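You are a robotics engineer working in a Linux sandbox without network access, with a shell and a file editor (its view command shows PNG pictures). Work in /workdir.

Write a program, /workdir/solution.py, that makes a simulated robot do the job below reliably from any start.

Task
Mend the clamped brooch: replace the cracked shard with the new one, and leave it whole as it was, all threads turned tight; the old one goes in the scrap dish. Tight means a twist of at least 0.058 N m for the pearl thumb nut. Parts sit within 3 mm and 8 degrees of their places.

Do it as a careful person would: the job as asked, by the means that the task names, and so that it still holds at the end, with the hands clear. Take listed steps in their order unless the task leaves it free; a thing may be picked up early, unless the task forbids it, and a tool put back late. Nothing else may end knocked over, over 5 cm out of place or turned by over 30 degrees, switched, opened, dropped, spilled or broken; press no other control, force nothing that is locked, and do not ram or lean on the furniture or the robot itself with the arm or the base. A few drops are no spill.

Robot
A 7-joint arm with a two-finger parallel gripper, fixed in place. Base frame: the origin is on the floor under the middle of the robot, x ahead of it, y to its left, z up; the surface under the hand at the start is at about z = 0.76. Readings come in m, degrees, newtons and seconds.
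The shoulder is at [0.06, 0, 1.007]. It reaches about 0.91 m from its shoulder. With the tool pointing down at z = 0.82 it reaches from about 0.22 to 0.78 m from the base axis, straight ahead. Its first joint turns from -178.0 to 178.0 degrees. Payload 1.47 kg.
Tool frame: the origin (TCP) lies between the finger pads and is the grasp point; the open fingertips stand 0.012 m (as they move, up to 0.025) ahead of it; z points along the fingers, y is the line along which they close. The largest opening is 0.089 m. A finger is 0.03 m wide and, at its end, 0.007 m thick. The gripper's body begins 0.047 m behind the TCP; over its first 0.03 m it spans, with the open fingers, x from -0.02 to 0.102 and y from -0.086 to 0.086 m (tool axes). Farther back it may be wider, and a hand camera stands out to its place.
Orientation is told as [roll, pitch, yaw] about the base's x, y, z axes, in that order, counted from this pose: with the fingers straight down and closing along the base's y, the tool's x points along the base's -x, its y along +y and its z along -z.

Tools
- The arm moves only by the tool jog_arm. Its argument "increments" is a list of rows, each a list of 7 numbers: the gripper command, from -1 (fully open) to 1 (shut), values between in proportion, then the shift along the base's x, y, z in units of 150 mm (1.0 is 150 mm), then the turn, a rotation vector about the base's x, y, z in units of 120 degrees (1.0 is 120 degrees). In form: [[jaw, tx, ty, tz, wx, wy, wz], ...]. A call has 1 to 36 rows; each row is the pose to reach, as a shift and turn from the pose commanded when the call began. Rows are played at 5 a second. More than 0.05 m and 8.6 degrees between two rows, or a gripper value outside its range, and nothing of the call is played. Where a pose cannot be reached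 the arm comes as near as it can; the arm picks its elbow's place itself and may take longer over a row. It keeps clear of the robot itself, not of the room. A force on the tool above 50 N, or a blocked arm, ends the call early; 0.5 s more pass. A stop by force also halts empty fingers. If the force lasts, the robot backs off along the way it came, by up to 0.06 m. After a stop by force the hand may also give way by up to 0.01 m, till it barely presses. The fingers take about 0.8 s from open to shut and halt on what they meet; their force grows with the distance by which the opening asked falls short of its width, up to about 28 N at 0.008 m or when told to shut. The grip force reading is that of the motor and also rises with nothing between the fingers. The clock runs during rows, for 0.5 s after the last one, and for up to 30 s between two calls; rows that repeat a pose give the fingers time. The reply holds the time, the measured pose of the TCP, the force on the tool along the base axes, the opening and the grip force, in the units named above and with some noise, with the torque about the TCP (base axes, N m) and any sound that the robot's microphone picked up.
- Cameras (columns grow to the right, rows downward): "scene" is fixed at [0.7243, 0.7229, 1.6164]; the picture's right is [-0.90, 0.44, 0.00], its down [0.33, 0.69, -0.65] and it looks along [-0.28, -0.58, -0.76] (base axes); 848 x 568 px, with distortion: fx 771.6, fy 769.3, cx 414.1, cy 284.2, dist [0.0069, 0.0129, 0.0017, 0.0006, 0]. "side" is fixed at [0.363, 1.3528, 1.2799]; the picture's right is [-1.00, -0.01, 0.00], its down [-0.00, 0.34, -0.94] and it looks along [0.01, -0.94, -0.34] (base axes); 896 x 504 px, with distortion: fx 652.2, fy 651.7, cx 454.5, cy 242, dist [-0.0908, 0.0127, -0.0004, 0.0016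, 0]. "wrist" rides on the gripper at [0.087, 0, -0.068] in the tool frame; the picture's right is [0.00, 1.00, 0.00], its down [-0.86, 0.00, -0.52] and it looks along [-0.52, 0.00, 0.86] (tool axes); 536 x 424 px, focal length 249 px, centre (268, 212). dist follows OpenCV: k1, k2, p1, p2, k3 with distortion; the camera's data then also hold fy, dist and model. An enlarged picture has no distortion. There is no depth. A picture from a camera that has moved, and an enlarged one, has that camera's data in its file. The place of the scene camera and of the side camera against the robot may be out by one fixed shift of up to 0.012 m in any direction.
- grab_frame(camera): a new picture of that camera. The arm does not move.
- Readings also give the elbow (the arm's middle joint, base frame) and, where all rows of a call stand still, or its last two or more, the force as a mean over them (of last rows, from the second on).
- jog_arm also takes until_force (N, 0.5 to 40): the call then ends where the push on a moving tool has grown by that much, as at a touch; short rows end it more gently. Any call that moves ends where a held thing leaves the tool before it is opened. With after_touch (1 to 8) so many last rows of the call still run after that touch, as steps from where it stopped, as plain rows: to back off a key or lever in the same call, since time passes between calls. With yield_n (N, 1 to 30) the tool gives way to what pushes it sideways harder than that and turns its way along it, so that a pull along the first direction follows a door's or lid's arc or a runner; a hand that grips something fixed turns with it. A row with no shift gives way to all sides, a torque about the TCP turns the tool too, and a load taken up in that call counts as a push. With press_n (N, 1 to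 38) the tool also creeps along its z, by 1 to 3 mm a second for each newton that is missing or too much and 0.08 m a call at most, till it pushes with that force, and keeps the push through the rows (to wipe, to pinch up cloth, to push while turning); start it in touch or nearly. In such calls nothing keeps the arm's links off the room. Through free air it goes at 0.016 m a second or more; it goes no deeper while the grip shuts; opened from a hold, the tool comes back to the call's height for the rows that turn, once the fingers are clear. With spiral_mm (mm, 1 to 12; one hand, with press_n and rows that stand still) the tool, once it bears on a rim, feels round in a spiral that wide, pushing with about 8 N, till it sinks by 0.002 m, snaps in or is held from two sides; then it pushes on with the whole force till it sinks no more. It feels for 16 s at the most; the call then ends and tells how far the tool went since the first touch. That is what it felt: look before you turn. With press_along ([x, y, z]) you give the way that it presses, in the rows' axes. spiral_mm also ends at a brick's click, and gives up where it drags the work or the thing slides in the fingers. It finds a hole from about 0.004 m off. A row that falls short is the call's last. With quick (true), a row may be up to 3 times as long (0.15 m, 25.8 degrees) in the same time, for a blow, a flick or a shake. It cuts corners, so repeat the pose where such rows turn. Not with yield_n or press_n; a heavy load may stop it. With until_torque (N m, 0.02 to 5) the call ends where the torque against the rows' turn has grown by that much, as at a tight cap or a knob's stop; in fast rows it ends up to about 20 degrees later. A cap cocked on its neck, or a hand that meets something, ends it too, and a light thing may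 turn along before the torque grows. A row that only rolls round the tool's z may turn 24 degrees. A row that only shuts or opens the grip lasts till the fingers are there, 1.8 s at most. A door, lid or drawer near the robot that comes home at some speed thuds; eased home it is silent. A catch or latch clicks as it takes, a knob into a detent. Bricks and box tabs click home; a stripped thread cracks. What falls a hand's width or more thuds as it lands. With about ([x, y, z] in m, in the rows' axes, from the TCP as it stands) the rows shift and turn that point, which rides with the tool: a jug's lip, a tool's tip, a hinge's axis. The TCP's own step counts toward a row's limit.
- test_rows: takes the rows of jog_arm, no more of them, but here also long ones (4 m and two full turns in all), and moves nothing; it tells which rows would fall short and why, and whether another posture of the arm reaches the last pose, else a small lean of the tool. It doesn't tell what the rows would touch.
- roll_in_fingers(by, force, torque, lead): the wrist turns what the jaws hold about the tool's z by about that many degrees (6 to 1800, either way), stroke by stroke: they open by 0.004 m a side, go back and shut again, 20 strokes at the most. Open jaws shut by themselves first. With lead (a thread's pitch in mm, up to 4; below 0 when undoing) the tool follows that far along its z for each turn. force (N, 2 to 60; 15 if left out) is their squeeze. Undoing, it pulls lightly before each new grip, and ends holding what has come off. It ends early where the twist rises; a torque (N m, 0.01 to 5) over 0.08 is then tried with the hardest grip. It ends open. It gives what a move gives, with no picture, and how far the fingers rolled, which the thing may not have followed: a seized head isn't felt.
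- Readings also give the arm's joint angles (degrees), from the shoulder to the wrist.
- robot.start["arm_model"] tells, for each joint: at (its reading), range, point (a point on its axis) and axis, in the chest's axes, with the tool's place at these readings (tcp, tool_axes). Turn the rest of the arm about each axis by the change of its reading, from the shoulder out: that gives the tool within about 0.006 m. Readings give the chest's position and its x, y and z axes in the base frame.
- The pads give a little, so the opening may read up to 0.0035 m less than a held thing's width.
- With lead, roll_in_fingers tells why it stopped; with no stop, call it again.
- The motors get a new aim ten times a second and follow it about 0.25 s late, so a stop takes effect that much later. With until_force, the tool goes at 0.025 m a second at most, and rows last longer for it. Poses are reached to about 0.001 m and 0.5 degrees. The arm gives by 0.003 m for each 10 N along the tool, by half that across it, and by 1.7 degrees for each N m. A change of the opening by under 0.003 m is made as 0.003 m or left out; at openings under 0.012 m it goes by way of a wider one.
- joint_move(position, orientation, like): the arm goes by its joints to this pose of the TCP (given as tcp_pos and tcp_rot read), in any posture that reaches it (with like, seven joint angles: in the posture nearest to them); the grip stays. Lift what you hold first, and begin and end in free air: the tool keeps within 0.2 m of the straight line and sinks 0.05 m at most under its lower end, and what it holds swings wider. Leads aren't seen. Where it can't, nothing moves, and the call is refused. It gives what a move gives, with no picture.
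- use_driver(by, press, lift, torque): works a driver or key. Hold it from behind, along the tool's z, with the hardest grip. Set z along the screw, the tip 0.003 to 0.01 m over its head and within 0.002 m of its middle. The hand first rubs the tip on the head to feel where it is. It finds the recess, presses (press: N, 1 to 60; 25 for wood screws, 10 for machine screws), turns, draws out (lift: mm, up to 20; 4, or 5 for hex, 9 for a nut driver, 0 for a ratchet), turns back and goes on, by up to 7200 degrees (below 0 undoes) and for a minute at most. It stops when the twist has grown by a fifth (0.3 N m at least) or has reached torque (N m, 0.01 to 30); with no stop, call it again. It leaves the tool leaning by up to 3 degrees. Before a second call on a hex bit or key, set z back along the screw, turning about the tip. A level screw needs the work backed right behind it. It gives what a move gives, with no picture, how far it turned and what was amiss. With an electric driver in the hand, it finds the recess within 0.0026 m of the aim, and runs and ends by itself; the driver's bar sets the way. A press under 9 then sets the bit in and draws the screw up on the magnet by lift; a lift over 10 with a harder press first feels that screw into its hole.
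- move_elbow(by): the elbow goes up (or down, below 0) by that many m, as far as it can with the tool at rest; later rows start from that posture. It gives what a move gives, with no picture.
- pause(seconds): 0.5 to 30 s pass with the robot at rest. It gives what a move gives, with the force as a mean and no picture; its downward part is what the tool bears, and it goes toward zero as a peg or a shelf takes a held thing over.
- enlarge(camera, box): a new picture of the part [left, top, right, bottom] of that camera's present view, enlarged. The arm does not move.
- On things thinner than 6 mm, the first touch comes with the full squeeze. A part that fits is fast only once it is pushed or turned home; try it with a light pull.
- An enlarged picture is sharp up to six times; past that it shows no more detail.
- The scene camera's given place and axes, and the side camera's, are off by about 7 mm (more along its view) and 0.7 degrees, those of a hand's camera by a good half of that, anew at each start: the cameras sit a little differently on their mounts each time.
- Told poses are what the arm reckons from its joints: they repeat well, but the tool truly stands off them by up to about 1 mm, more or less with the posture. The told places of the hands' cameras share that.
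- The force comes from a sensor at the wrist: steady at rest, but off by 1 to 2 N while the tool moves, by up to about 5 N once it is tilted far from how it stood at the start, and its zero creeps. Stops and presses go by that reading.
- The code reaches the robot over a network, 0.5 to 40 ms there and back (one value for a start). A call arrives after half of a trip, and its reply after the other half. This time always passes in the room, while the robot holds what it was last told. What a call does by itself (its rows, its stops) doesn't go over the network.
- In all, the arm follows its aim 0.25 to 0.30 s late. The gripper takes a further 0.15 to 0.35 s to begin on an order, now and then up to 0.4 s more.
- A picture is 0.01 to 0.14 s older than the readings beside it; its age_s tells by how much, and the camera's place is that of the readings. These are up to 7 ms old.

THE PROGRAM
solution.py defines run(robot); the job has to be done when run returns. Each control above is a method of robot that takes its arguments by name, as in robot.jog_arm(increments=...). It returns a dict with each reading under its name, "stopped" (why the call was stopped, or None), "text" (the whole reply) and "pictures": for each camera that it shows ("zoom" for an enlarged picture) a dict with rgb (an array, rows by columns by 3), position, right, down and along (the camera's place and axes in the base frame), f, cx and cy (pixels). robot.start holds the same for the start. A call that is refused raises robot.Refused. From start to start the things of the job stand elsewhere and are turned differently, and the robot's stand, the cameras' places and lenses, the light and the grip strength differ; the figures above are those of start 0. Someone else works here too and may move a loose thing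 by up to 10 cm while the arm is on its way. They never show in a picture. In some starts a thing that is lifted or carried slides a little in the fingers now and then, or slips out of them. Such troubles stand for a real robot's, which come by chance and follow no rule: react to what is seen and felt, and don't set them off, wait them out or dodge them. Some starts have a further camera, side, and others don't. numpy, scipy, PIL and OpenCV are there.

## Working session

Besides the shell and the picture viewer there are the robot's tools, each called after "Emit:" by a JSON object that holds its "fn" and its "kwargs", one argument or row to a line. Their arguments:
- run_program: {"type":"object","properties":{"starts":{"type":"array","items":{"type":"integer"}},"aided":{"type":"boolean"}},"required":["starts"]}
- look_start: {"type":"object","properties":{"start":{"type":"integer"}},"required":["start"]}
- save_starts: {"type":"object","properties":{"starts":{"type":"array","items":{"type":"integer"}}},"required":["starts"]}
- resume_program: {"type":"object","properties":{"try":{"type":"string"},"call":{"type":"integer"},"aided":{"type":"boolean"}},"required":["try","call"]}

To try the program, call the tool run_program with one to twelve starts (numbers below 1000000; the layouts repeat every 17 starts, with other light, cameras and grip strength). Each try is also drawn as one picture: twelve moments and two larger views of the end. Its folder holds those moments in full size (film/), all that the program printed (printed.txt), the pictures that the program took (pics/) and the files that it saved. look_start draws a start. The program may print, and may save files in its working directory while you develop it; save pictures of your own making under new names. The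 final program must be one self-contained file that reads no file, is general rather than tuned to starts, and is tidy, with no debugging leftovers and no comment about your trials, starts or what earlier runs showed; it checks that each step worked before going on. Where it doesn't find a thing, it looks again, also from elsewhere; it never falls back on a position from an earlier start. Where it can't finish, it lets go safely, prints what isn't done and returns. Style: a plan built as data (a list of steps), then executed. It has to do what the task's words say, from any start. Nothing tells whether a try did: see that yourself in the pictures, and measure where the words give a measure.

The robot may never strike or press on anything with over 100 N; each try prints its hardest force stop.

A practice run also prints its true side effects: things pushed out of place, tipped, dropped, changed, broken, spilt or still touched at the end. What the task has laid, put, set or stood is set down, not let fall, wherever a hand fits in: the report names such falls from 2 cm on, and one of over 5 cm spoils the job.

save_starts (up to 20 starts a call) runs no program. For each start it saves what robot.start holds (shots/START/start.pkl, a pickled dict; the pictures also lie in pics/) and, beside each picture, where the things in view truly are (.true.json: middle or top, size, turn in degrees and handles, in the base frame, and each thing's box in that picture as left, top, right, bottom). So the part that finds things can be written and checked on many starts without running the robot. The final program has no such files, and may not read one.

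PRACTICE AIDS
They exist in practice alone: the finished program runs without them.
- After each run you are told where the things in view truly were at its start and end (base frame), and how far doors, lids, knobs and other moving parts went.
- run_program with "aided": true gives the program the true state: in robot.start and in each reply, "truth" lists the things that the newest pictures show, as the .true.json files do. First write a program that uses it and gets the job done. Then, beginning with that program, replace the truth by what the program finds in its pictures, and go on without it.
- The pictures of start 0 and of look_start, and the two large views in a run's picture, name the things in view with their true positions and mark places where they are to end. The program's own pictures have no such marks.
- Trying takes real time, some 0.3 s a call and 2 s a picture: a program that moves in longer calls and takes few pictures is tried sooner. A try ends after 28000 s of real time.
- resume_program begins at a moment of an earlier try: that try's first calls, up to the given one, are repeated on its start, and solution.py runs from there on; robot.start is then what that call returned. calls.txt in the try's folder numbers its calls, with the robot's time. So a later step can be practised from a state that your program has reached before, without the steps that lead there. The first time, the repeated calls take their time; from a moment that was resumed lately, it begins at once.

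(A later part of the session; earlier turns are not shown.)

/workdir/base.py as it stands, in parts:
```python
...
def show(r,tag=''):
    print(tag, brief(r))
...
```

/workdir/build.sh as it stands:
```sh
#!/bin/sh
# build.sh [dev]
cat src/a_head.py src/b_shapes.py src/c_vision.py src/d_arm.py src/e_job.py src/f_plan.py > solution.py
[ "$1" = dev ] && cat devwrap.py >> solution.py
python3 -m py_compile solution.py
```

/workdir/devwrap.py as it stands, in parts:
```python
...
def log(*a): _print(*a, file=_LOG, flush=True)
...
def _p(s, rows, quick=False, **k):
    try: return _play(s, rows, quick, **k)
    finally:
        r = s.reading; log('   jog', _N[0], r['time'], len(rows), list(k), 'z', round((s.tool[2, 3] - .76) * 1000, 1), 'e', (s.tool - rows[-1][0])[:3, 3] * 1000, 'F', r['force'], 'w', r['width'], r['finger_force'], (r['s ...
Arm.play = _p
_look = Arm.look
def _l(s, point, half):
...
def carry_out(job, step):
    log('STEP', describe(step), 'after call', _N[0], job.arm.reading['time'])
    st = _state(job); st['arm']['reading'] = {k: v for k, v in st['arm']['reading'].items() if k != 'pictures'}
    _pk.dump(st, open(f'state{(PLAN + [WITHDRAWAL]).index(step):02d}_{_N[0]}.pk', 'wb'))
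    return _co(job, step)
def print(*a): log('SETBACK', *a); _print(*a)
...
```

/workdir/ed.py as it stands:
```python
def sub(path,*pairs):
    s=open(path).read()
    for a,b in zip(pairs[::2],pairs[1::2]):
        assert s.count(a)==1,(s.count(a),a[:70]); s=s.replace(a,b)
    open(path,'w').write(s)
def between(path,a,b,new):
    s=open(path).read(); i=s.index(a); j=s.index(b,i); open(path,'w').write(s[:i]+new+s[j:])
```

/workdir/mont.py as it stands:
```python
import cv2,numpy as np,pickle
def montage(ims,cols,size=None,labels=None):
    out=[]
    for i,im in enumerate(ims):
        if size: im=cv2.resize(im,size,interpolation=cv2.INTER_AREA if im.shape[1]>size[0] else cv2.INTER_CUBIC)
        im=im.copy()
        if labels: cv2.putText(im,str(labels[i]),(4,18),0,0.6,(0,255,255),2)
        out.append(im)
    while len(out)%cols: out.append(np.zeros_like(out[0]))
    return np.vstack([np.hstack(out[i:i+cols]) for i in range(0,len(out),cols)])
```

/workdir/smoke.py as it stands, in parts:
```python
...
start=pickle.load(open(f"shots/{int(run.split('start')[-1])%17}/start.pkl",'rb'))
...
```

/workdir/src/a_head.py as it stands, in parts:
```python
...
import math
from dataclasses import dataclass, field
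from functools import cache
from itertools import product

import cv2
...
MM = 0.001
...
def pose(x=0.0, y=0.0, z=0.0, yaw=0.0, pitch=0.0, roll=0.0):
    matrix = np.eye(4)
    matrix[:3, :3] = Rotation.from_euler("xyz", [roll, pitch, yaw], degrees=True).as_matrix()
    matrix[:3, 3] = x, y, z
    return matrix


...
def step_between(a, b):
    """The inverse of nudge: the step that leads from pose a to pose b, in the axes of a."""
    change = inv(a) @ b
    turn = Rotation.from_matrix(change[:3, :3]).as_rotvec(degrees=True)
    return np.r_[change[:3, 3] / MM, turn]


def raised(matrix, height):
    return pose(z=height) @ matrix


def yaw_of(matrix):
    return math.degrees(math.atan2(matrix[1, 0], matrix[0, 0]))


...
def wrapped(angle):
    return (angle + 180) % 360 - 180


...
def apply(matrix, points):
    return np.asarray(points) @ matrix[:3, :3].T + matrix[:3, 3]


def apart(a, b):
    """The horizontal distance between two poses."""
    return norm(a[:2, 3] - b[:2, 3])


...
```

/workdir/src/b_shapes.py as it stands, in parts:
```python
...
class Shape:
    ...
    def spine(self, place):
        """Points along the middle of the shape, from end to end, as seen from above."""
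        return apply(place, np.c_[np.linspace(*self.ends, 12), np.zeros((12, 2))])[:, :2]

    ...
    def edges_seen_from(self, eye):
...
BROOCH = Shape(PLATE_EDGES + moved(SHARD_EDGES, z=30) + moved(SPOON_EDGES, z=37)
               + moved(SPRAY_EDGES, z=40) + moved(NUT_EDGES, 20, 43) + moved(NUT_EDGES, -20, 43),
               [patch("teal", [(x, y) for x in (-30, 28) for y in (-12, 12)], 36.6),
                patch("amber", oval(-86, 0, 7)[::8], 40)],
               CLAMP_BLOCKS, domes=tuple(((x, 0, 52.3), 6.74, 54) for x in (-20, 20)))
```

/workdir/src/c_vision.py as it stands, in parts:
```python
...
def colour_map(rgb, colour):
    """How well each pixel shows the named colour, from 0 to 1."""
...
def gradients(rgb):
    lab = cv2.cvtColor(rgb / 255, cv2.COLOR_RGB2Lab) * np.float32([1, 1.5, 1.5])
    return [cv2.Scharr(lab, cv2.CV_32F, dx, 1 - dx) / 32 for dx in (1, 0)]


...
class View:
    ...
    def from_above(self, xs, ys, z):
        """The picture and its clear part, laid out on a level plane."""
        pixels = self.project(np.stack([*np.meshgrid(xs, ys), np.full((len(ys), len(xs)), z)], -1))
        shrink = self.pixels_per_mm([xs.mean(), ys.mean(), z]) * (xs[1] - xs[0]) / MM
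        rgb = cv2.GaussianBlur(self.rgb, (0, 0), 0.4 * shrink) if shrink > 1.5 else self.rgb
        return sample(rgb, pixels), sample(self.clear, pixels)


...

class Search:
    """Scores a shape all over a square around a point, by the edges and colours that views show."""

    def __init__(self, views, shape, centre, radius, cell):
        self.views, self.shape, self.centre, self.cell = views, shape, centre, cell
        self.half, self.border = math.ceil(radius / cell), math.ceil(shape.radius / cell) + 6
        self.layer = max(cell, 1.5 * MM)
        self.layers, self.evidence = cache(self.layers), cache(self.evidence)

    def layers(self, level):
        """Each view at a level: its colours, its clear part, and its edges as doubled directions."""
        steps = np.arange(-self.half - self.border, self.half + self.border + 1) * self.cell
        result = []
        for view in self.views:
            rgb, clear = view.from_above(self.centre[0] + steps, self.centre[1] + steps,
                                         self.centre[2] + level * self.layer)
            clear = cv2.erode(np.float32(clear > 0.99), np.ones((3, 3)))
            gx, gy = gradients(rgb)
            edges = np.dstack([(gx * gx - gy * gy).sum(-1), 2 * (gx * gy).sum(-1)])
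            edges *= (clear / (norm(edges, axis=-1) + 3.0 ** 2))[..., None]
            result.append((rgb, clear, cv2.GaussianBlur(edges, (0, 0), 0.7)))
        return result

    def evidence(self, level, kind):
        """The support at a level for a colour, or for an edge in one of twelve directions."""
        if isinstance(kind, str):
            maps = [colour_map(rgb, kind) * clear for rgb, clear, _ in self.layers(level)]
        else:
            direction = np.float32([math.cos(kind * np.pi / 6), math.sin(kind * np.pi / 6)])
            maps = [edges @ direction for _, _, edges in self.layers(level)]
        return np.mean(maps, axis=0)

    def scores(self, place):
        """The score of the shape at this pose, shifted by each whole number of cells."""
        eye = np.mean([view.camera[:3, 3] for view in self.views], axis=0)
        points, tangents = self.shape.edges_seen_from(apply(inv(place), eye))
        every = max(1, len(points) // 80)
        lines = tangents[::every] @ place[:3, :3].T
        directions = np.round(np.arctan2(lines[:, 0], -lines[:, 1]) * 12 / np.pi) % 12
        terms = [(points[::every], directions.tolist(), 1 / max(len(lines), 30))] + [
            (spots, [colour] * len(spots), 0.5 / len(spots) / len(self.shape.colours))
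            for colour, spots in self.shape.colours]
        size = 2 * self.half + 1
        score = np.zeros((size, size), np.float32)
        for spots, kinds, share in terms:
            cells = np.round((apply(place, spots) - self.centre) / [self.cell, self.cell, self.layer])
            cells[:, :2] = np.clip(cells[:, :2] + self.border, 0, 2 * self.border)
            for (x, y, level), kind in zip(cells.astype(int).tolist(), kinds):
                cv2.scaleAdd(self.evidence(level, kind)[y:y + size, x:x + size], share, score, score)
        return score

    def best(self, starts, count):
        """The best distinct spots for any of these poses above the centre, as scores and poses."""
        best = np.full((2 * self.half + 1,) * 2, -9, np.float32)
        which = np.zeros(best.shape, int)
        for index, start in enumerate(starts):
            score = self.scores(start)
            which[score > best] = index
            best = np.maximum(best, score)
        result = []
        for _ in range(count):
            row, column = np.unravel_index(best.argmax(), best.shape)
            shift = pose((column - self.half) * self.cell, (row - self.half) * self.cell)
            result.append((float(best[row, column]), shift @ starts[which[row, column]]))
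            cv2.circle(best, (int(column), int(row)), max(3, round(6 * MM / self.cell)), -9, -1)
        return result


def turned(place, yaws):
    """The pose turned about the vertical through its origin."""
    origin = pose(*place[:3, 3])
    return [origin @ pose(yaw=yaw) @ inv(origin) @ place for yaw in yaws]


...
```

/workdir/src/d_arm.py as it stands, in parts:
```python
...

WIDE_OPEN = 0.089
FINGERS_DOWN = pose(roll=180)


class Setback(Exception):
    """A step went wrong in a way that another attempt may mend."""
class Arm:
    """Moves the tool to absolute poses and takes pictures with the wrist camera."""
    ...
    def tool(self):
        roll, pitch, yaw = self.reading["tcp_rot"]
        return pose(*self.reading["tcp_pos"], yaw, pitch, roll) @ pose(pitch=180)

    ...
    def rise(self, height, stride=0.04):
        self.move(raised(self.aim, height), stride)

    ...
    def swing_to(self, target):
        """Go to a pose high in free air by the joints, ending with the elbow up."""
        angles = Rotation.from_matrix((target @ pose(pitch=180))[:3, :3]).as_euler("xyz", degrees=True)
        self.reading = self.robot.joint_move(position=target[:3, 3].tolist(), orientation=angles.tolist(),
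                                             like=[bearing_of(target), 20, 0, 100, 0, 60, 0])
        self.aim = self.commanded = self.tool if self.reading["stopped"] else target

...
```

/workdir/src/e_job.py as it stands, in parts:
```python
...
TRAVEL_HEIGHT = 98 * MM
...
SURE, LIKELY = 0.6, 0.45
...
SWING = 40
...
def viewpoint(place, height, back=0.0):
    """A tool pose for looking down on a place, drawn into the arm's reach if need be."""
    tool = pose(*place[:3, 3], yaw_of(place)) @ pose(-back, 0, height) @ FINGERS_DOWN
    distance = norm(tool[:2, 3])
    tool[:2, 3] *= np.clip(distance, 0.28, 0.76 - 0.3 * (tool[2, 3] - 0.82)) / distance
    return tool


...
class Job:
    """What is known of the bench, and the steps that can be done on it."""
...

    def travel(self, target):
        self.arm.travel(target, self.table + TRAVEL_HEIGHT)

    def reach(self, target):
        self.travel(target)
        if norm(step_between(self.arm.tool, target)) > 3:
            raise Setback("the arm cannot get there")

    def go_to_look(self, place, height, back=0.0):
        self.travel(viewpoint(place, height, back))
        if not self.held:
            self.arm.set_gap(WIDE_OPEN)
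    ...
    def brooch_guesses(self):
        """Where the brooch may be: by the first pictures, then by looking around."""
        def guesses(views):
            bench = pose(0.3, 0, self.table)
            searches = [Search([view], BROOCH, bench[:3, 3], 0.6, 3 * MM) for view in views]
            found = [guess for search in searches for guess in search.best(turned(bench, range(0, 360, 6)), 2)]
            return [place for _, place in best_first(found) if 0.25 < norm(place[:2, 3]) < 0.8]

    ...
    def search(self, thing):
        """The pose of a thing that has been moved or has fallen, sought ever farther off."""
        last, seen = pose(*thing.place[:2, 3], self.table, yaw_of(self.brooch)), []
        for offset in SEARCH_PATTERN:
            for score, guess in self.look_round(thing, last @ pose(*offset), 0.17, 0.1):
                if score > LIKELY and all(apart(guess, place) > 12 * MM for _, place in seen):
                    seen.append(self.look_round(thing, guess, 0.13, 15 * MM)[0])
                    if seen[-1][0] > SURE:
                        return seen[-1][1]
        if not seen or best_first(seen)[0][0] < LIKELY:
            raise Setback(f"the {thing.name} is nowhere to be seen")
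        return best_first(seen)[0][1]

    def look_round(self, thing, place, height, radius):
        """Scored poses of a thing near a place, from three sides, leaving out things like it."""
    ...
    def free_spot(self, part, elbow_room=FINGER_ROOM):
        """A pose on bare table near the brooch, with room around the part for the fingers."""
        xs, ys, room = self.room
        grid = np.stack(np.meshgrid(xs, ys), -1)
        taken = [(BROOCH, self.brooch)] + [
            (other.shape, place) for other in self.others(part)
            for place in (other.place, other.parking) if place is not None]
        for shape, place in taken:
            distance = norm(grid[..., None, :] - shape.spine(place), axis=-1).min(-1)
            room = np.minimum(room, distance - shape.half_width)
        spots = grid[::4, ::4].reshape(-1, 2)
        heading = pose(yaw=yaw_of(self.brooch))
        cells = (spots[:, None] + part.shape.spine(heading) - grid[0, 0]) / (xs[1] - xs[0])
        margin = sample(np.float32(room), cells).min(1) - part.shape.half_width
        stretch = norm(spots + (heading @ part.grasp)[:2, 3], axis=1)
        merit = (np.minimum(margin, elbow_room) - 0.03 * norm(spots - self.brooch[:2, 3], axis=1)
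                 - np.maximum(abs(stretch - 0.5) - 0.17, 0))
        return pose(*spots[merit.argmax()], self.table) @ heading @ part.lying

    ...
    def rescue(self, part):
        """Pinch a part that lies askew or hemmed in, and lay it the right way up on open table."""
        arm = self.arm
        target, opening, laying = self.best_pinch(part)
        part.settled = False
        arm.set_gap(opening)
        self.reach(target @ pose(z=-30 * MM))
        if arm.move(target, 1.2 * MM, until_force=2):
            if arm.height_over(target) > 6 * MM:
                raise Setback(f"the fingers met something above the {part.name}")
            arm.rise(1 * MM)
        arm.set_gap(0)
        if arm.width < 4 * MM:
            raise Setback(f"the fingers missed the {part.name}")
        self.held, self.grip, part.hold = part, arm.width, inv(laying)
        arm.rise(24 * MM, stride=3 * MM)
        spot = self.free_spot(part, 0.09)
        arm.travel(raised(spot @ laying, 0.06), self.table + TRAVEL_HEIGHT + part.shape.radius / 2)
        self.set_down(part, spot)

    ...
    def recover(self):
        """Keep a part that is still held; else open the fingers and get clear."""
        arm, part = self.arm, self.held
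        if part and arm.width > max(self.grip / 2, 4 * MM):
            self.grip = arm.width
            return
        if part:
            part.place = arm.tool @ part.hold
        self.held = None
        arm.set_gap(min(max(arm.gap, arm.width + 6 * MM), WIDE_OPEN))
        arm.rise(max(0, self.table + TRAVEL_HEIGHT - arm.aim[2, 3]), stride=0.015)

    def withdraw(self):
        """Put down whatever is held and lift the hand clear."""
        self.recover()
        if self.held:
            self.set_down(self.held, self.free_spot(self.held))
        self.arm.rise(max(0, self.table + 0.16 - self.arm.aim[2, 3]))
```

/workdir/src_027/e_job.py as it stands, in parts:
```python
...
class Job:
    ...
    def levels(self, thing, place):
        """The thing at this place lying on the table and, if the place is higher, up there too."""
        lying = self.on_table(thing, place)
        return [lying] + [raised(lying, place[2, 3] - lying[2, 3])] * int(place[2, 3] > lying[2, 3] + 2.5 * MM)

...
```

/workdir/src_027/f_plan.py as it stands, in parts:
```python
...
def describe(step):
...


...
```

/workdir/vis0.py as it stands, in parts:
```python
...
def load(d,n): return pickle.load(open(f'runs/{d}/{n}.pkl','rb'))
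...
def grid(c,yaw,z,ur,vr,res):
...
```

```bash
cd /workdir && python3 - <<'E'
from ed import *
sub('src/e_job.py',
'''    distance = norm(tool[:2, 3])
    tool[:2, 3] *= np.clip(distance, 0.28, 0.76 - 0.3 * (tool[2, 3] - 0.82)) / distance
    return tool
''','''    stretch = tool[:2, 3] - SHOULDER
    tool[:2, 3] = SHOULDER + stretch * np.clip(
        norm(stretch), 0.24, 0.71 - 0.3 * (tool[2, 3] - 0.82)) / norm(stretch)
    return tool
''',
'''    def travel(self, target):
        self.arm.travel(target, self.table + TRAVEL_HEIGHT)

    def reach(self, target):
        self.travel(target)
        if norm(step_between(self.arm.tool, target)) > 3:
            raise Setback("the arm cannot get there")

    def go_to_look(self, place, height, back=0.0):
        self.travel(viewpoint(place, height, back))
''','''    def rise_to(self, height):
        self.arm.rise(max(0, self.table + height - self.arm.aim[2, 3]), stride=0.015)

    def travel(self, target, tolerance, height=TRAVEL_HEIGHT):
        """Go to a pose, if need be anew from the usual posture. Returns whether the tool got there."""
        arm = self.arm
        arm.travel(target, self.table + height)
        if norm(step_between(arm.tool, target)) > tolerance:
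            self.rise_to(0.2)
            arm.swing_to(viewpoint(self.brooch, 0.22))
            arm.travel(target, self.table + height)
        return norm(step_between(arm.tool, target)) <= tolerance

    def reach(self, target, **options):
        if not self.travel(target, 3, **options):
            raise Setback("the arm cannot get there")

    def go_to_look(self, place, height, back=0.0):
        self.travel(viewpoint(place, height, back), 20)
''',
'''                    seen.append(self.look_round(thing, guess, 0.13, 15 * MM)[0])
                    if seen[-1][0] > SURE:
                        return seen[-1][1]
''','''                    closer, place = self.look_round(thing, guess, 0.13, 15 * MM)[0]
                    seen.append((closer, place))
                    if closer > SURE or (apart(guess, place) < 3 * MM and score + closer > 2 * SURE):
                        return place
''',
'''        arm.travel(raised(spot @ laying, 0.06), self.table + TRAVEL_HEIGHT + part.shape.radius / 2)
''','''        self.reach(raised(spot @ laying, 0.06), height=TRAVEL_HEIGHT + part.shape.radius / 2)
''',
'''        arm.rise(max(0, self.table + TRAVEL_HEIGHT - arm.aim[2, 3]), stride=0.015)
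''','''        self.rise_to(TRAVEL_HEIGHT)
''',
'''        self.arm.rise(max(0, self.table + 0.16 - self.arm.aim[2, 3]))
''','''        self.rise_to(0.16)
''')
sub('src/d_arm.py','''WIDE_OPEN = 0.089
''','''WIDE_OPEN = 0.089
SHOULDER = np.array([0.06, 0.0])
''')
sub('devwrap.py',"'w', r['width'], r['finger_force'], (r['stopped'] or '')[:110])","'w', r['width'], r['finger_force'], (r['stopped'] or '')[:60], *(['REACH', r['joint angles']] if 'out of reach' in r['text'] else []))",
"_look = Arm.look","""_sw = Arm.swing_to
def _w(s, t): log('   SWING from', s.reading['joint angles']); _sw(s, t); log('   SWING to', s.reading['joint angles'], s.reading['stopped'])
Arm.swing_to = _w
_look = Arm.look""")
E
export OMP_NUM_THREADS=1 OPENBLAS_NUM_THREADS=1; ./build.sh dev && timeout 550 python3 smoke.py | tail -8
```

```text
set aside outer nut: the outer nut is not squarely between the fingers
set aside outer nut: the outer nut is nowhere to be seen
Not done: set aside outer nut, set aside inner nut, set aside leaf spray, set aside spoon, scrap cracked shard, mount new shard, mount spoon, mount leaf spray, screw on inner nut, screw on outer nut, prove tight inner nut, prove tight outer nut, inspect
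calls 81 looks 32
```

Emit:
{"fn": "run_program", "kwargs": {
  "starts": [306,310,314,316,317,318,320,307]
}}

```text
start 306: the simulator could not run this start; take another

start 310: the program ran to its end; ended at 910 s after 357 calls; force stops 0; side effects: none; picture: runs/030_start310/film.png
truly, at the start (base frame, m): new shard middle [0.261, 0.428, 0.774], turned -107.0 degrees; jewelled spoon middle [0.4, 0.435, 0.798], turned -90.0 degrees; leaf spray middle [0.4, 0.463, 0.806], turned -90.0 degrees; pearl thumb nut middle [0.4, 0.483, 0.811], turned -90.0 degrees; pearl thumb nut middle [0.4, 0.443, 0.811], turned -90.0 degrees; cracked shard middle [0.4, 0.463, 0.793], turned -90.0 degrees; scrap dish top [0.34, 0.562, 0.764], turned 67.0 degrees; shard rest middle [0.261, 0.428, 0.765], turned -111.0 degrees; scrap dish middle [0.34, 0.562, 0.768], turned 67.0 degrees; wood blank middle [0.5, 0.31, 0.763], turned -94.0 degrees; wood blank middle [0.5, 0.2, 0.763], turned -87.0 degrees
truly, at the end (base frame, m): new shard middle [0.4, 0.462, 0.793], turned -91.0 degrees; jewelled spoon middle [0.401, 0.436, 0.798], turned -90.0 degrees; leaf spray middle [0.401, 0.463, 0.806], turned -90.0 degrees; pearl thumb nut middle [0.4, 0.483, 0.811], turned -41.0 degrees; pearl thumb nut middle [0.4, 0.443, 0.811], turned -13.0 degrees; cracked shard middle [0.34, 0.563, 0.767], turned -115.0 degrees; scrap dish top [0.34, 0.562, 0.764], turned 67.0 degrees; wood blank middle [0.5, 0.31, 0.763], turned -94.0 degrees; shard rest middle [0.261, 0.428, 0.765], turned -111.0 degrees; scrap dish middle [0.34, 0.562, 0.768], turned 67.0 degrees; polishing cloth middle [0.56, 0.54, 0.761], its own corners [[0.482, 0.603, 0.761],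 [0.496, 0.465, 0.761], [0.634, 0.481, 0.761], [0.618, 0.618, 0.761]], 96% lying open; wood blank middle [0.5, 0.2, 0.763], turned -87.0 degrees; sponge middle [0.6, 0.22, 0.776]; pliers middle [0.698, 0.518, 0.768], turned -85.0 degrees; glue brush middle [0.685, 0.28, 0.765], turned -82.0 degrees; magnifying glass middle [0.79, 0.33, 0.769], turned -86.0 degrees
truly, parts that move: dial turns from 0 (shut) to 355 (open) degrees: 0 at the start, 0 to 0 on the way, 0 at the end; cement box flap turns from 0 (shut) to 150 (open) degrees: -0 at the start, -0 to -0 on the way, -0 at the end
The brooch is mended.

start 314: the simulator could not run this start; take another

start 316: the simulator could not run this start; take another

start 317: the program ran to its end; ended at 902 s after 358 calls; force stops 0; side effects: none; picture: runs/030_start317/film.png
truly, at the start (base frame, m): new shard middle [0.54, -0.02, 0.774], turned -131.0 degrees; jewelled spoon middle [0.626, -0.081, 0.798], turned -135.0 degrees; leaf spray middle [0.646, -0.061, 0.806], turned -135.0 degrees; pearl thumb nut middle [0.66, -0.047, 0.811], turned -135.0 degrees; pearl thumb nut middle [0.631, -0.076, 0.811], turned -135.0 degrees; cracked shard middle [0.646, -0.061, 0.793], turned -135.0 degrees; scrap dish top [0.646, 0.072, 0.764], turned -137.0 degrees; shard rest middle [0.54, -0.02, 0.765], turned -135.0 degrees; scrap dish middle [0.646, 0.072, 0.768], turned -137.0 degrees
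truly, at the end (base frame, m): new shard middle [0.645, -0.062, 0.793], turned -135.0 degrees; jewelled spoon middle [0.626, -0.081, 0.798], turned -136.0 degrees; leaf spray middle [0.646, -0.061, 0.806], turned -135.0 degrees; pearl thumb nut middle [0.66, -0.047, 0.811], turned -146.0 degrees; pearl thumb nut middle [0.631, -0.076, 0.811], turned -70.0 degrees; cracked shard middle [0.648, 0.069, 0.767], turned -138.0 degrees; scrap dish top [0.647, 0.07, 0.764], turned -137.0 degrees; shard rest middle [0.54, -0.02, 0.765], turned -135.0 degrees; wood blank middle [0.608, -0.24, 0.763], turned -139.0 degrees; scrap dish middle [0.647, 0.07, 0.768], turned -137.0 degrees; polishing cloth middle [0.813, -0.12, 0.761], its own corners [[0.802, -0.02, 0.761], [0.715, -0.128, 0.761], [0.824, -0.214, 0.761], [0.91, -0.106, 0.761]], 96% lying open; wood blank middle [0.53, -0.318, 0.763], turned -132.0 degrees; sponge middle [0.615, -0.375, 0.776]; pliers middle [0.895, -0.233, 0.768], turned -130.0 degrees; glue brush middle [0.718, -0.392, 0.765], turned -127.0 degrees; magnifying glass middle [0.827, -0.431, 0.769], turned -131.0 degrees
truly, parts that move: dial turns from 0 (shut) to 355 (open) degrees: 0 at the start, 0 to 0 on the way, 0 at the end; cement box flap turns from 0 (shut) to 150 (open) degrees: -0 at the start, -0 to -0 on the way, -0 at the end
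The brooch is mended.

start 318: the program ran to its end; ended at 948 s after 371 calls; force stops 0; side effects: none; picture: runs/030_start318/film.png
truly, at the start (base frame, m): new shard middle [0.328, 0.431, 0.774], turned -101.0 degrees; jewelled spoon middle [0.45, 0.435, 0.798], turned -90.0 degrees; leaf spray middle [0.45, 0.463, 0.806], turned -90.0 degrees; pearl thumb nut middle [0.45, 0.483, 0.811], turned -90.0 degrees; pearl thumb nut middle [0.45, 0.443, 0.811], turned -90.0 degrees; cracked shard middle [0.45, 0.463, 0.793], turned -90.0 degrees; scrap dish top [0.319, 0.558, 0.764], turned -76.0 degrees; shard rest middle [0.328, 0.431, 0.765], turned -105.0 degrees; scrap dish middle [0.319, 0.558, 0.768], turned -76.0 degrees; wood blank middle [0.55, 0.31, 0.763], turned -94.0 degrees
truly, at the end (base frame, m): new shard middle [0.451, 0.463, 0.793], turned -90.0 degrees; jewelled spoon middle [0.45, 0.436, 0.798], turned -90.0 degrees; leaf spray middle [0.45, 0.463, 0.806], turned -90.0 degrees; pearl thumb nut middle [0.45, 0.483, 0.811], turned -33.0 degrees; pearl thumb nut middle [0.45, 0.443, 0.811], turned -33.0 degrees; cracked shard middle [0.32, 0.558, 0.767], turned -78.0 degrees; scrap dish top [0.319, 0.558, 0.764], turned -76.0 degrees; shard rest middle [0.328, 0.431, 0.765], turned -105.0 degrees; wood blank middle [0.55, 0.31, 0.763], turned -94.0 degrees; scrap dish middle [0.319, 0.558, 0.768], turned -76.0 degrees; polishing cloth middle [0.61, 0.54, 0.761], its own corners [[0.532, 0.603, 0.761], [0.546, 0.465, 0.761], [0.684, 0.481, 0.761], [0.668, 0.618, 0.761]], 96% lying open; wood blank middle [0.55, 0.2, 0.763], turned -87.0 degrees; sponge middle [0.65, 0.22, 0.776]; pliers middle [0.748, 0.518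, 0.768], turned -85.0 degrees; glue brush middle [0.735, 0.28, 0.765], turned -82.0 degrees; magnifying glass middle [0.84, 0.33, 0.769], turned -86.0 degrees
truly, parts that move: dial turns from 0 (shut) to 355 (open) degrees: 0 at the start, 0 to 0 on the way, 0 at the end; cement box flap turns from 0 (shut) to 150 (open) degrees: -0 at the start, -0 to -0 on the way, -0 at the end
The brooch is mended.

start 320: the program ran to its end; ended at 945 s after 368 calls; force stops 0; side effects: none; picture: runs/030_start320/film.png
truly, at the start (base frame, m): new shard middle [0.287, 0.445, 0.774], turned -70.0 degrees; jewelled spoon middle [0.4, 0.485, 0.798], turned -90.0 degrees; leaf spray middle [0.4, 0.513, 0.806], turned -90.0 degrees; pearl thumb nut middle [0.4, 0.533, 0.811], turned -90.0 degrees; pearl thumb nut middle [0.4, 0.493, 0.811], turned -90.0 degrees; cracked shard middle [0.4, 0.513, 0.793], turned -90.0 degrees; scrap dish top [0.304, 0.605, 0.764], turned -81.0 degrees; wood blank middle [0.5, 0.25, 0.763], turned -87.0 degrees; sponge middle [0.6, 0.27, 0.776]; cement box flap middle [0.67, 0.096, 0.771], turned to -0.0 degrees (shut 0.0, open 150.0); wood blank middle [0.5, 0.36, 0.763], turned -94.0 degrees
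truly, at the end (base frame, m): new shard middle [0.401, 0.513, 0.793], turned -90.0 degrees; jewelled spoon middle [0.4, 0.485, 0.798], turned -91.0 degrees; leaf spray middle [0.401, 0.513, 0.806], turned -90.0 degrees; pearl thumb nut middle [0.4, 0.533, 0.811], turned -36.0 degrees; pearl thumb nut middle [0.4, 0.493, 0.811], turned -32.0 degrees; cracked shard middle [0.305, 0.606, 0.767], turned -82.0 degrees; scrap dish top [0.304, 0.605, 0.764], turned -81.0 degrees; shard rest middle [0.287, 0.445, 0.765], turned -74.0 degrees; wood blank middle [0.5, 0.36, 0.763], turned -94.0 degrees; scrap dish middle [0.304, 0.605, 0.768], turned -81.0 degrees; polishing cloth middle [0.56, 0.59, 0.761], its own corners [[0.482, 0.653, 0.761], [0.496, 0.515, 0.761], [0.634, 0.531, 0.761], [0.618, 0.668, 0.761]], 96% lying open; wood blank middle [0.5, 0.25, 0.763], turned -87.0 degrees; sponge middle [0.6, 0.27, 0.776]; pliers middle [0.698, 0.568, 0.768], turned -85.0 degrees; glue brush middle [0.685, 0.33, 0.765], turned -82.0 degrees; magnifying glass middle [0.79, 0.38, 0.769], turned -86.0 degrees
truly, parts that move: cement box flap turns from 0 (shut) to 150 (open) degrees: -0 at the start, -0 to -0 on the way, -0 at the end; dial turns from 0 (shut) to 355 (open) degrees: 0 at the start, 0 to 0 on the way, 0 at the end
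The brooch is mended.

start 307: the program did not end by itself; ended at 27 s after 20 calls; force stops 0; side effects: none; picture: runs/030_start307/film.png
truly, at the start (base frame, m): new shard middle [0.4, 0.498, 0.774], turned -71.0 degrees; jewelled spoon middle [0.5, 0.485, 0.798], turned -90.0 degrees; leaf spray middle [0.5, 0.513, 0.806], turned -90.0 degrees; pearl thumb nut middle [0.5, 0.533, 0.811], turned -90.0 degrees; pearl thumb nut middle [0.5, 0.493, 0.811], turned -90.0 degrees; cracked shard middle [0.5, 0.513, 0.793], turned -90.0 degrees; scrap dish top [0.375, 0.616, 0.764], turned -97.0 degrees; shard rest middle [0.4, 0.498, 0.765], turned -75.0 degrees; wood blank middle [0.6, 0.36, 0.763], turned -94.0 degrees; wood blank middle [0.6, 0.25, 0.763], turned -87.0 degrees; sponge middle [0.7, 0.27, 0.776]; scrap dish middle [0.375, 0.616, 0.768], turned -97.0 degrees
truly, at the end (base frame, m): new shard middle [0.4, 0.498, 0.774], turned -71.0 degrees; jewelled spoon middle [0.5, 0.485, 0.798], turned -90.0 degrees; leaf spray middle [0.5, 0.513, 0.806], turned -90.0 degrees; pearl thumb nut middle [0.5, 0.533, 0.811], turned -90.0 degrees; pearl thumb nut middle [0.5, 0.493, 0.811], turned -90.0 degrees; cracked shard middle [0.5, 0.513, 0.793], turned -90.0 degrees; scrap dish top [0.375, 0.616, 0.764], turned -97.0 degrees; shard rest middle [0.4, 0.498, 0.765], turned -75.0 degrees; wood blank middle [0.6, 0.36, 0.763], turned -94.0 degrees; scrap dish middle [0.375, 0.616, 0.768], turned -97.0 degrees; wood blank middle [0.6, 0.25, 0.763], turned -87.0 degrees; polishing cloth middle [0.66, 0.59, 0.761], its own corners [[0.582, 0.653, 0.761], [0.596, 0.515, 0.761], [0.734, 0.531, 0.761], [0.718, 0.668, 0.761]],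 96% lying open; sponge middle [0.7, 0.27, 0.776]; glue brush middle [0.785, 0.33, 0.765], turned -82.0 degrees; pliers middle [0.798, 0.568, 0.768], turned -85.0 degrees; magnifying glass middle [0.89, 0.38, 0.769], turned -86.0 degrees
truly, parts that move: cement box flap turns from 0 (shut) to 150 (open) degrees: -0 at the start, -0 to -0 on the way, -0 at the end; dial turns from 0 (shut) to 355 (open) degrees: 0 at the start, 0 to 0 on the way, 0 at the end
```

```bash
cd /workdir && ls runs | grep 030; ls runs/030_start307; cat runs/030_start307/printed.txt; tail -5 runs/030_start307/calls.txt; cut -c1-200 runs/030_start307/log.txt | tail -12; free -m; cat /sys/fs/cgroup/memory.max /sys/fs/cgroup/memory.peak /sys/fs/cgroup/memory.events 2>/dev/null; dmesg 2>/dev/null | tail -5; df -h /workdir | tail -1; du -sh runs
```

```text
030_start306
030_start307
030_start310
030_start314
030_start316
030_start317
030_start318
030_start320
001.pkl
002.pkl
003.pkl
004.pkl
005.pkl
006.pkl
007.pkl
calls.txt
film
film.png
log.txt
pics
printed.txt
solution.py
state00_0.pk
state01_2.pk
state02_12.pk
16 21.6 s enlarge
17 24.6 s jog_arm
18 24.6 s enlarge
19 27.5 s jog_arm
20 27.5 s enlarge
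   jog 12 17.3 26 ['until_force'] z 24.1 e [ 0.1  0.  14.6] F [-0.3, -0.1, 0.1] w 0.0 20.8 stopped in row 16: the force on the tool changed by as much 
STEP measure brooch after call 12 17.3
   jog 13 18.4 2 [] z 97.5 e [ 0.1 -0.2 -0.1] F [0.0, -0.2, -0.2] w 0.0 20.9 
   jog 14 19.8 4 [] z 159.3 e [-0.2 -0.4 -0.3] F [-0.2, -0.3, -0.2] w 0.0 20.7 
   jog 15 21.6 1 [] z 159.7 e [0.  0.1 0.1] F [-0.1, -0.3, -0.2] w 0.0888 0.0 
  LOOK 5 call 16
    find BROOCH [0.65, 0.64] 0.92 [500.7 516.5 758.7] [-0.7 -0.1  0.1]
   jog 17 24.6 10 [] z 120.0 e [1.  0.4 0.4] F [0.3, -0.2, -0.2] w 0.0888 0.1 
  LOOK 6 call 18
    find BROOCH [0.63, 0.21] 0.81 [503.4 513.1 759.4] [-4.1 -2.8  0.2]
   jog 19 27.5 10 [] z 119.6 e [-0.3  0.2  0. ] F [-0.1, -0.2, -0.5] w 0.0888 0.1 
  LOOK 7 call 20
               total        used        free      shared  buff/cache   available
Mem:            3984         356        3289          13         561        3628
Swap:              0           0           0
/dev/vda        252G  4.4G   77G   6% /
2.8G	runs
```

```bash
cd /workdir && export OMP_NUM_THREADS=1 OPENBLAS_NUM_THREADS=1; cat > mem.py <<'E'
import resource,runpy,sys
runpy.run_path('smoke.py',run_name='__main__')
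print('peak MB',resource.getrusage(resource.RUSAGE_SELF).ru_maxrss/1024)
E
time timeout 550 python3 mem.py | tail -2; for s in 310 317 318 320; do grep -c jog runs/030_start$s/log.txt; grep "STEP\|SWING\|SETBACK\|REACH" runs/030_start$s/log.txt | awk '{printf "%s ", $NF} END {print ""}'; done
```

```text
calls 81 looks 32
peak MB 1107.59765625
310
0.0 -121.1] None 5.1 19.3 36.4 69.5 72.2 72.2 226.2 374.7 405.2 432.2 473.3 517.8 550.6 582.3 725.0 867.1 885.2 903.7 907.4 mended. 
311
0.0 -143.8] None 5.2 51.5 71.6 75.5 78.3 78.3 234.1 382.0 412.2 437.9 472.5 512.8 544.6 574.7 712.0 859.3 878.1 895.4 898.6 mended. 
323
0.0 -117.0] None 4.9 51.7 72.0 76.5 80.0 80.0 236.5 387.9 417.0 444.7 482.4 518.9 552.3 591.3 728.0 904.1 922.7 941.5 945.4 mended. 
320
0.0 -141.7] None 5.4 52.1 73.1 76.5 80.1 80.1 238.0 387.7 416.4 444.6 480.5 514.6 549.0 582.1 721.2 900.9 920.6 938.6 942.3 mended. 
real	0m22.524s
user	0m20.726s
sys	0m1.676s
```

```bash
cd /workdir && export OMP_NUM_THREADS=1 OPENBLAS_NUM_THREADS=1; cut -c1-150 runs/030_start317/log.txt | sed -n 1,22p; python3 - <<'E'
import pickle
p=pickle.load(open('runs/030_start317/002.pkl','rb')); print(p['rgb'].shape,p['rgb'].dtype)
E
python3 - <<'E'
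from ed import *
between('src/c_vision.py','class Search:','    def best(self, starts, count):','''class Search:
    """Scores a shape all over a square around a point, by the edges and colours that views show."""

    def __init__(self, views, shape, centre, radius, cell):
        self.views, self.shape, self.centre, self.cell = views, shape, centre, cell
        self.half, self.border = math.ceil(radius / cell), math.ceil(shape.radius / cell) + 6
        self.spacing, self.levels = max(cell, 1.5 * MM), {}

    def evidence(self, level):
        """Maps of the support, at a level, for each colour and for edges in six directions.

        An edge counts against the direction across it, which gives six more directions.
        """
        if level not in self.levels:
            steps = np.arange(-self.half - self.border, self.half + self.border + 1) * self.cell
            maps = self.levels[level] = defaultdict(float)
            for view in self.views:
                rgb, clear = view.from_above(self.centre[0] + steps, self.centre[1] + steps,
                                             self.centre[2] + level * self.spacing)
                clear = cv2.erode(np.float32(clear > 0.99), np.ones((3, 3))) / len(self.views)
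                gx, gy = gradients(rgb)
                edges = np.dstack([(gx * gx - gy * gy).sum(-1), 2 * (gx * gy).sum(-1)])
                edges *= (clear / (norm(edges, axis=-1) + 3.0 ** 2))[..., None]
                edges = cv2.GaussianBlur(edges, (0, 0), 0.7)
                for direction, angle in enumerate(np.radians(range(0, 180, 30))):
                    maps[direction] += edges @ np.float32([math.cos(angle), math.sin(angle)])
                for colour, _ in self.shape.colours:
                    maps[colour] += colour_map(rgb, colour) * clear
        return self.levels[level]

    def scores(self, place):
        """The score of the shape at this pose, shifted by each whole number of cells."""
        eye = np.mean([view.camera[:3, 3] for view in self.views], axis=0)
        points, tangents = self.shape.edges_seen_from(apply(inv(place), eye))
        every = max(1, len(points) // 80)
        lines = tangents[::every] @ place[:3, :3].T
        directions = np.round(np.arctan2(lines[:, 0], -lines[:, 1]) * 12 / np.pi) % 12
        terms = [(points[::every], (directions % 6).tolist(),
                  np.where(directions < 6, 1, -1) / max(len(lines), 30))]
        for colour, spots in self.shape.colours:
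            share = 0.5 / len(spots) / len(self.shape.colours)
            terms.append((spots, repeat(colour), repeat(share)))
        size = 2 * self.half + 1
        score = np.zeros((size, size), np.float32)
        for spots, kinds, shares in terms:
            cells = np.round((apply(place, spots) - self.centre)
                             / [self.cell, self.cell, self.spacing])
            cells[:, :2] = np.clip(cells[:, :2] + self.border, 0, 2 * self.border)
            for (x, y, level), kind, share in zip(cells.astype(int).tolist(), kinds, shares):
                support = self.evidence(level)[kind][y:y + size, x:x + size]
                cv2.scaleAdd(support, share, score, score)
        return score

''')
sub('src/a_head.py','''from dataclasses import dataclass, field
from functools import cache
from itertools import product
''','''from collections import defaultdict
from dataclasses import dataclass, field
from itertools import product, repeat
''')
sub('src/e_job.py','''            bench = pose(0.3, 0, self.table)
            searches = [Search([view], BROOCH, bench[:3, 3], 0.6, 3 * MM) for view in views]
            found = [guess for search in searches for guess in search.best(turned(bench, range(0, 360, 6)), 2)]
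''','''            bench, found = pose(0.3, 0, self.table), []
            starts = turned(bench, range(0, 360, 6))
            for view in views:
                found += Search([view], BROOCH, bench[:3, 3], 0.6, 3 * MM).best(starts, 2)
''',
'''            distance = norm(grid[..., None, :] - shape.spine(place), axis=-1).min(-1)
            room = np.minimum(room, distance - shape.half_width)
''','''            for x, y in shape.spine(place):
                room = np.minimum(room, np.hypot(xs - x, ys[:, None] - y) - shape.half_width)
''')
E
./build.sh dev; time timeout 550 python3 mem.py | tail -2
```

```text
STEP find brooch after call 0 0.0
   SWING from [54.8, -14.3, -20.4, 117.7, -5.1, 75.6, -143.8]
   SWING to [-35.8, 29.2, 38.9, 82.0, -18.5, 75.2, -37.9] None
  LOOK 1 call 2
    find BROOCH [0.67, 0.47, 0.37, 0.19] 0.96 [651.1 -58.5 764. ] [ 9.1 10.   2.8]
STEP survey table after call 2 5.2
   jog 3 6.5 3 [] z 219.3 e [ 0.1 -0.1 -0.7] F [-0.7, 0.3, -0.2] w 0.089 0.1 
  LOOK 2 call 4
   jog 5 8.9 3 [] z 219.7 e [ 0.4  0.5 -0.3] F [-0.2, -0.1, 0.2] w 0.089 0.1 
  LOOK 3 call 6
   jog 7 10.8 4 [] z 219.5 e [-0.1  0.3 -0.5] F [-0.1, 0.0, 0.2] w 0.089 0.1 
  LOOK 4 call 8
   jog 9 44.2 1 [] z 220.3 e [-0.2  0.3  0.3] F [0.1, 0.2, 0.2] w 0.0 20.6 
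   jog 10 46.6 5 [] z 98.4 e [0.2 0.7 0.4] F [-0.2, 0.1, 0.6] w 0.0 20.5 
   jog 11 47.8 2 [] z 39.8 e [0.2 0.1 0.3] F [-0.2, -0.4, 0.3] w 0.0 20.3 
   jog 12 51.5 26 ['until_force'] z 24.5 e [-0.1 -0.4 15. ] F [-0.1, -0.1, 0.3] w 0.0 19.5 stopped in row 15: the force on the tool changed by as much
STEP measure brooch after call 12 51.5
   jog 13 53.2 2 [] z 97.9 e [ 0.  -0.1 -0.1] F [-0.2, 0.1, -0.1] w 0.0 20.4 
   jog 14 54.9 5 [] z 159.6 e [-0.2 -0.5 -0.4] F [-0.2, 0.1, 0.2] w 0.0 20.4 
   jog 15 56.9 1 [] z 160.1 e [ 0.2 -0.2  0.1] F [0.1, -0.2, 0.1] w 0.089 0.0 
  LOOK 5 call 16
    find BROOCH [0.71, 0.69] 0.98 [650.7 -57.4 763.6] [0.5 1.  0.2]
(424, 536, 3) uint8
calls 81 looks 32
peak MB 228.6015625
real	0m16.639s
user	0m16.210s
sys	0m0.490s
```

```bash
cd /workdir && export OMP_NUM_THREADS=1 OPENBLAS_NUM_THREADS=1; python3 - <<'E'
from ed import *
sub('devwrap.py',"log('STEP', describe(step), 'after call', _N[0], job.arm.reading['time'])","import resource; log('STEP', describe(step), 'after call', _N[0], 'MB', resource.getrusage(resource.RUSAGE_SELF).ru_maxrss // 1024, job.arm.reading['time'])")
E
cat dev.py | head -30; cat > t13.py <<'E'
from dev import *
import time,json,pickle
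for n in range(17):
    s=pickle.load(open(f'shots/{n}/start.pkl','rb'))
    class R: start=s
    job=Job(R); t=time.process_time()
    tr=json.load(open(sorted(__import__('glob').glob(f'shots/{n}/**/*scene*.true.json',recursive=True))[0]))
    tr=tr if isinstance(tr,list) else tr['things']
    c=[x for x in tr if 'cracked' in x['name']][0]
    g=job.brooch_guesses(); out=[]
    for i in range(2):
        try: p=next(g)
        except Exception as e: break
        out.append((round(norm(p[:2,3]-c['centre'][:2])*1000), round(wrapped(yaw_of(p)-c['yaw']-180))))
    print(n,c['centre'],c['yaw'],out,round(time.process_time()-t,1))
E
timeout 550 python3 t13.py
```

```text
import pickle,glob,json,time,sys
exec(''.join(open(f).read() for f in sorted(glob.glob('src/*.py'))))
from mont import montage
def ld(f): return pickle.load(open(f,'rb'))
def mk(f,e=np.zeros(6)):
    p=ld(f); v=View(p,p['T'][:3,3],p['gap'],e); v.truth=p.get('truth'); v.name=f; v.raw=p['rgb']; return v
def tpose(v,name,mid,near=None):
    L=[t for t in v.truth if t['name']==name and 'centre' in t] or [t for t in v.truth if t['name']==name]
    if not L: return None
    if near is not None: L.sort(key=lambda t:norm(np.array(t['centre'])-near))
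    t=L[0]; return pose(*t.get('centre',t.get('top')),t['yaw']+180)@pose(*-np.array(mid))
def draw(v,shape,place,im=None,scale=1,col=(255,0,255)):
    if im is None:
        im=cv2.resize(v.raw[...,::-1],None,fx=scale,fy=scale,interpolation=cv2.INTER_CUBIC)
        m=cv2.resize(v.clear,None,fx=scale,fy=scale)<.5; im[m]=im[m]//2+np.uint8([0,0,50])
    P,_=shape.edges_seen_from(apply(inv(place),v.camera[:3,3]))
    for x,y in (v.project(apply(place,P))+.5)*scale-.5:
        if 0<=x<im.shape[1]-1 and 0<=y<im.shape[0]-1: im[round(y),round(x)]=col; 
        if scale>=1.5 and 0<=x<im.shape[1]-2 and 0<=y<im.shape[0]-2: im[round(y):round(y)+2,round(x):round(x)+2]=col
    return im
def rect(v,place,z,ur,vr,res):
    u=np.arange(ur[0],ur[1],res); w=np.arange(vr[1],vr[0],-res)
    G=np.stack([*np.meshgrid(u,w),np.full((len(w),len(u)),z)],-1)*MM
    q=v.project(apply(place,G)); return sample(np.float32(v.raw),q),sample(v.clear,q)
def gridlines(im,ur,vr,res,step=10):
    im=np.ascontiguousarray(np.clip(im,0,255).astype(np.uint8)); o=im.copy()
    for u in range(int(np.ceil(ur[0]/step))*step,ur[1],step):
        x=int(round((u-ur[0])/res)); cv2.line(o,(x,0),(x,9999),(255,0,255),1); cv2.putText(im,str(u),(x+2,12),0,0.45,(255,255,255),1)
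    for v in range(int(np.ceil(vr[0]/step))*step,vr[1],step):
        y=int(round((vr[1]-v)/res)); cv2.line(o,(0,y),(9999,y),(255,0,255),1); cv2.putText(im,str(v),(0,y-2),0,0.45,(255,255,255),1)
0 [0.45, 0.363, 0.793] -90.0 [(8, 0), (4, -6)] 1.7
1 [0.5, 0.513, 0.793] -90.0 [(6, 0), (6, 0)] 1.6
2 [0.45, 0.513, 0.793] -90.0 [(28, 0), (4, 0)] 1.5
3 [0.4, 0.463, 0.793] -90.0 [(30, 0), (6, 0)] 1.6
4 [0.4, 0.463, 0.793] -90.0 [(4, 0), (20, 0)] 1.6
5 [0.55, 0.413, 0.793] -90.0 [(4, 0), (13, 0)] 1.6
6 [0.45, 0.463, 0.793] -90.0 [(24, 0), (4, -6)] 1.7
7 [0.45, 0.513, 0.793] -90.0 [(21, 0), (7, 0)] 1.7
8 [0.45, 0.413, 0.793] -90.0 [(16, 0), (4, 0)] 1.7
9 [0.5, 0.513, 0.793] -90.0 [(16, 0), (5, 0)] 1.7
10 [0.4, 0.413, 0.793] -90.0 [(5, 0), (10, 0)] 1.5
11 [0.646, -0.062, 0.793] -135.0 [(7, 3), (1, -3)] 1.4
12 [0.45, 0.463, 0.793] -90.0 [(6, 0), (9, 0)] 1.5
13 [0.45, 0.413, 0.793] -90.0 [(6, 0), (14, 0)] 1.5
14 [0.4, 0.513, 0.793] -90.0 [(20, 0), (5, 0)] 1.5
15 [0.5, 0.413, 0.793] -90.0 [(15, 0), (2, 0)] 1.6
16 [0.4, 0.513, 0.793] -90.0 [(15, 0), (2, 0)] 1.6
```

```bash
cd /workdir && export OMP_NUM_THREADS=1 OPENBLAS_NUM_THREADS=1; cat > torture.py <<'E'

# ======== practice-only fault injection
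import zlib as _zl
_T = dict(rng=None, budget=None, job=None, armed=False)
P_DROP, P_MOVE = 0.6, 0.5
_co2 = carry_out
def carry_out(job, step):
    if _T['rng'] is None: _T['rng'] = np.random.default_rng(_zl.crc32(job.arm.robot.start['pictures']['wrist']['rgb'].tobytes()))
    rng = _T['rng']; _T['job'] = job; _T['budget'] = None; name = step[0].__name__
    _T['armed'] = name in ('set_aside', 'scrap', 'mount', 'screw_on') and rng.random() < P_DROP
    if name in ('scrap', 'mount', 'screw_on') and not _T['armed'] and rng.random() < P_MOVE:
        t = job.dish if name == 'scrap' else job.things[step[1]]; a, d = rng.uniform(0, 6.28), rng.uniform(.02, .1)
        t.place = pose(d * math.cos(a), d * math.sin(a)) @ t.place; log('INJECT moved', t.name, round(d * 1000))
    return _co2(job, step)
_fe = Job.fetch
def _f(job, part):
    _fe(job, part)
    if _T['armed']: _T['armed'] = False; _T['budget'] = int(_T['rng'].integers(1, 7))
Job.fetch = _f
_play2 = Arm.play
def _p2(arm, rows, quick=False, **k):
    job = _T['job']
    if _T['budget'] is None or not job.held: return _play2(arm, rows, quick, **k)
    if len(rows) < _T['budget'] and not k:
        _T['budget'] -= len(rows); return _play2(arm, rows, quick, **k)
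    head = [] if k else rows[:_T['budget']]; _T['budget'] = None
    if head: _play2(arm, head)
    at = inv(job.brooch) @ arm.tool @ job.held.hold
    log('INJECT drop', job.held.name, 'at', at[:3, 3] * 1000)
    _play2(arm, [(arm.aim, arm.width + .008)]); _play2(arm, [(arm.aim, 0)])
    raise Setback('injected drop')
Arm.play = _p2
E
cat > summ.sh <<'E'
#!/bin/sh
# summ.sh RUNPREFIX : setbacks and recoveries
for d in runs/$1*; do echo "== $d $(grep STEP $d/log.txt | tail -1 | awk '{print $(NF-1),"MB",$NF,"s"}')"; grep "INJECT\|SETBACK\|PINCH\|REACH\|SOUND\|r 0.015" $d/log.txt | grep -v "injected drop" | sed 's/  */ /g' | cut -c1-150; done
E
chmod +x summ.sh; ./build.sh dev && cat torture.py >> solution.py && timeout 550 python3 smoke.py | tail -3
```

```text
set aside outer nut: the outer nut is nowhere to be seen
Not done: set aside outer nut, set aside inner nut, set aside leaf spray, set aside spoon, scrap cracked shard, mount new shard, mount spoon, mount leaf spray, screw on inner nut, screw on outer nut, prove tight inner nut, prove tight outer nut, inspect
calls 81 looks 32
```

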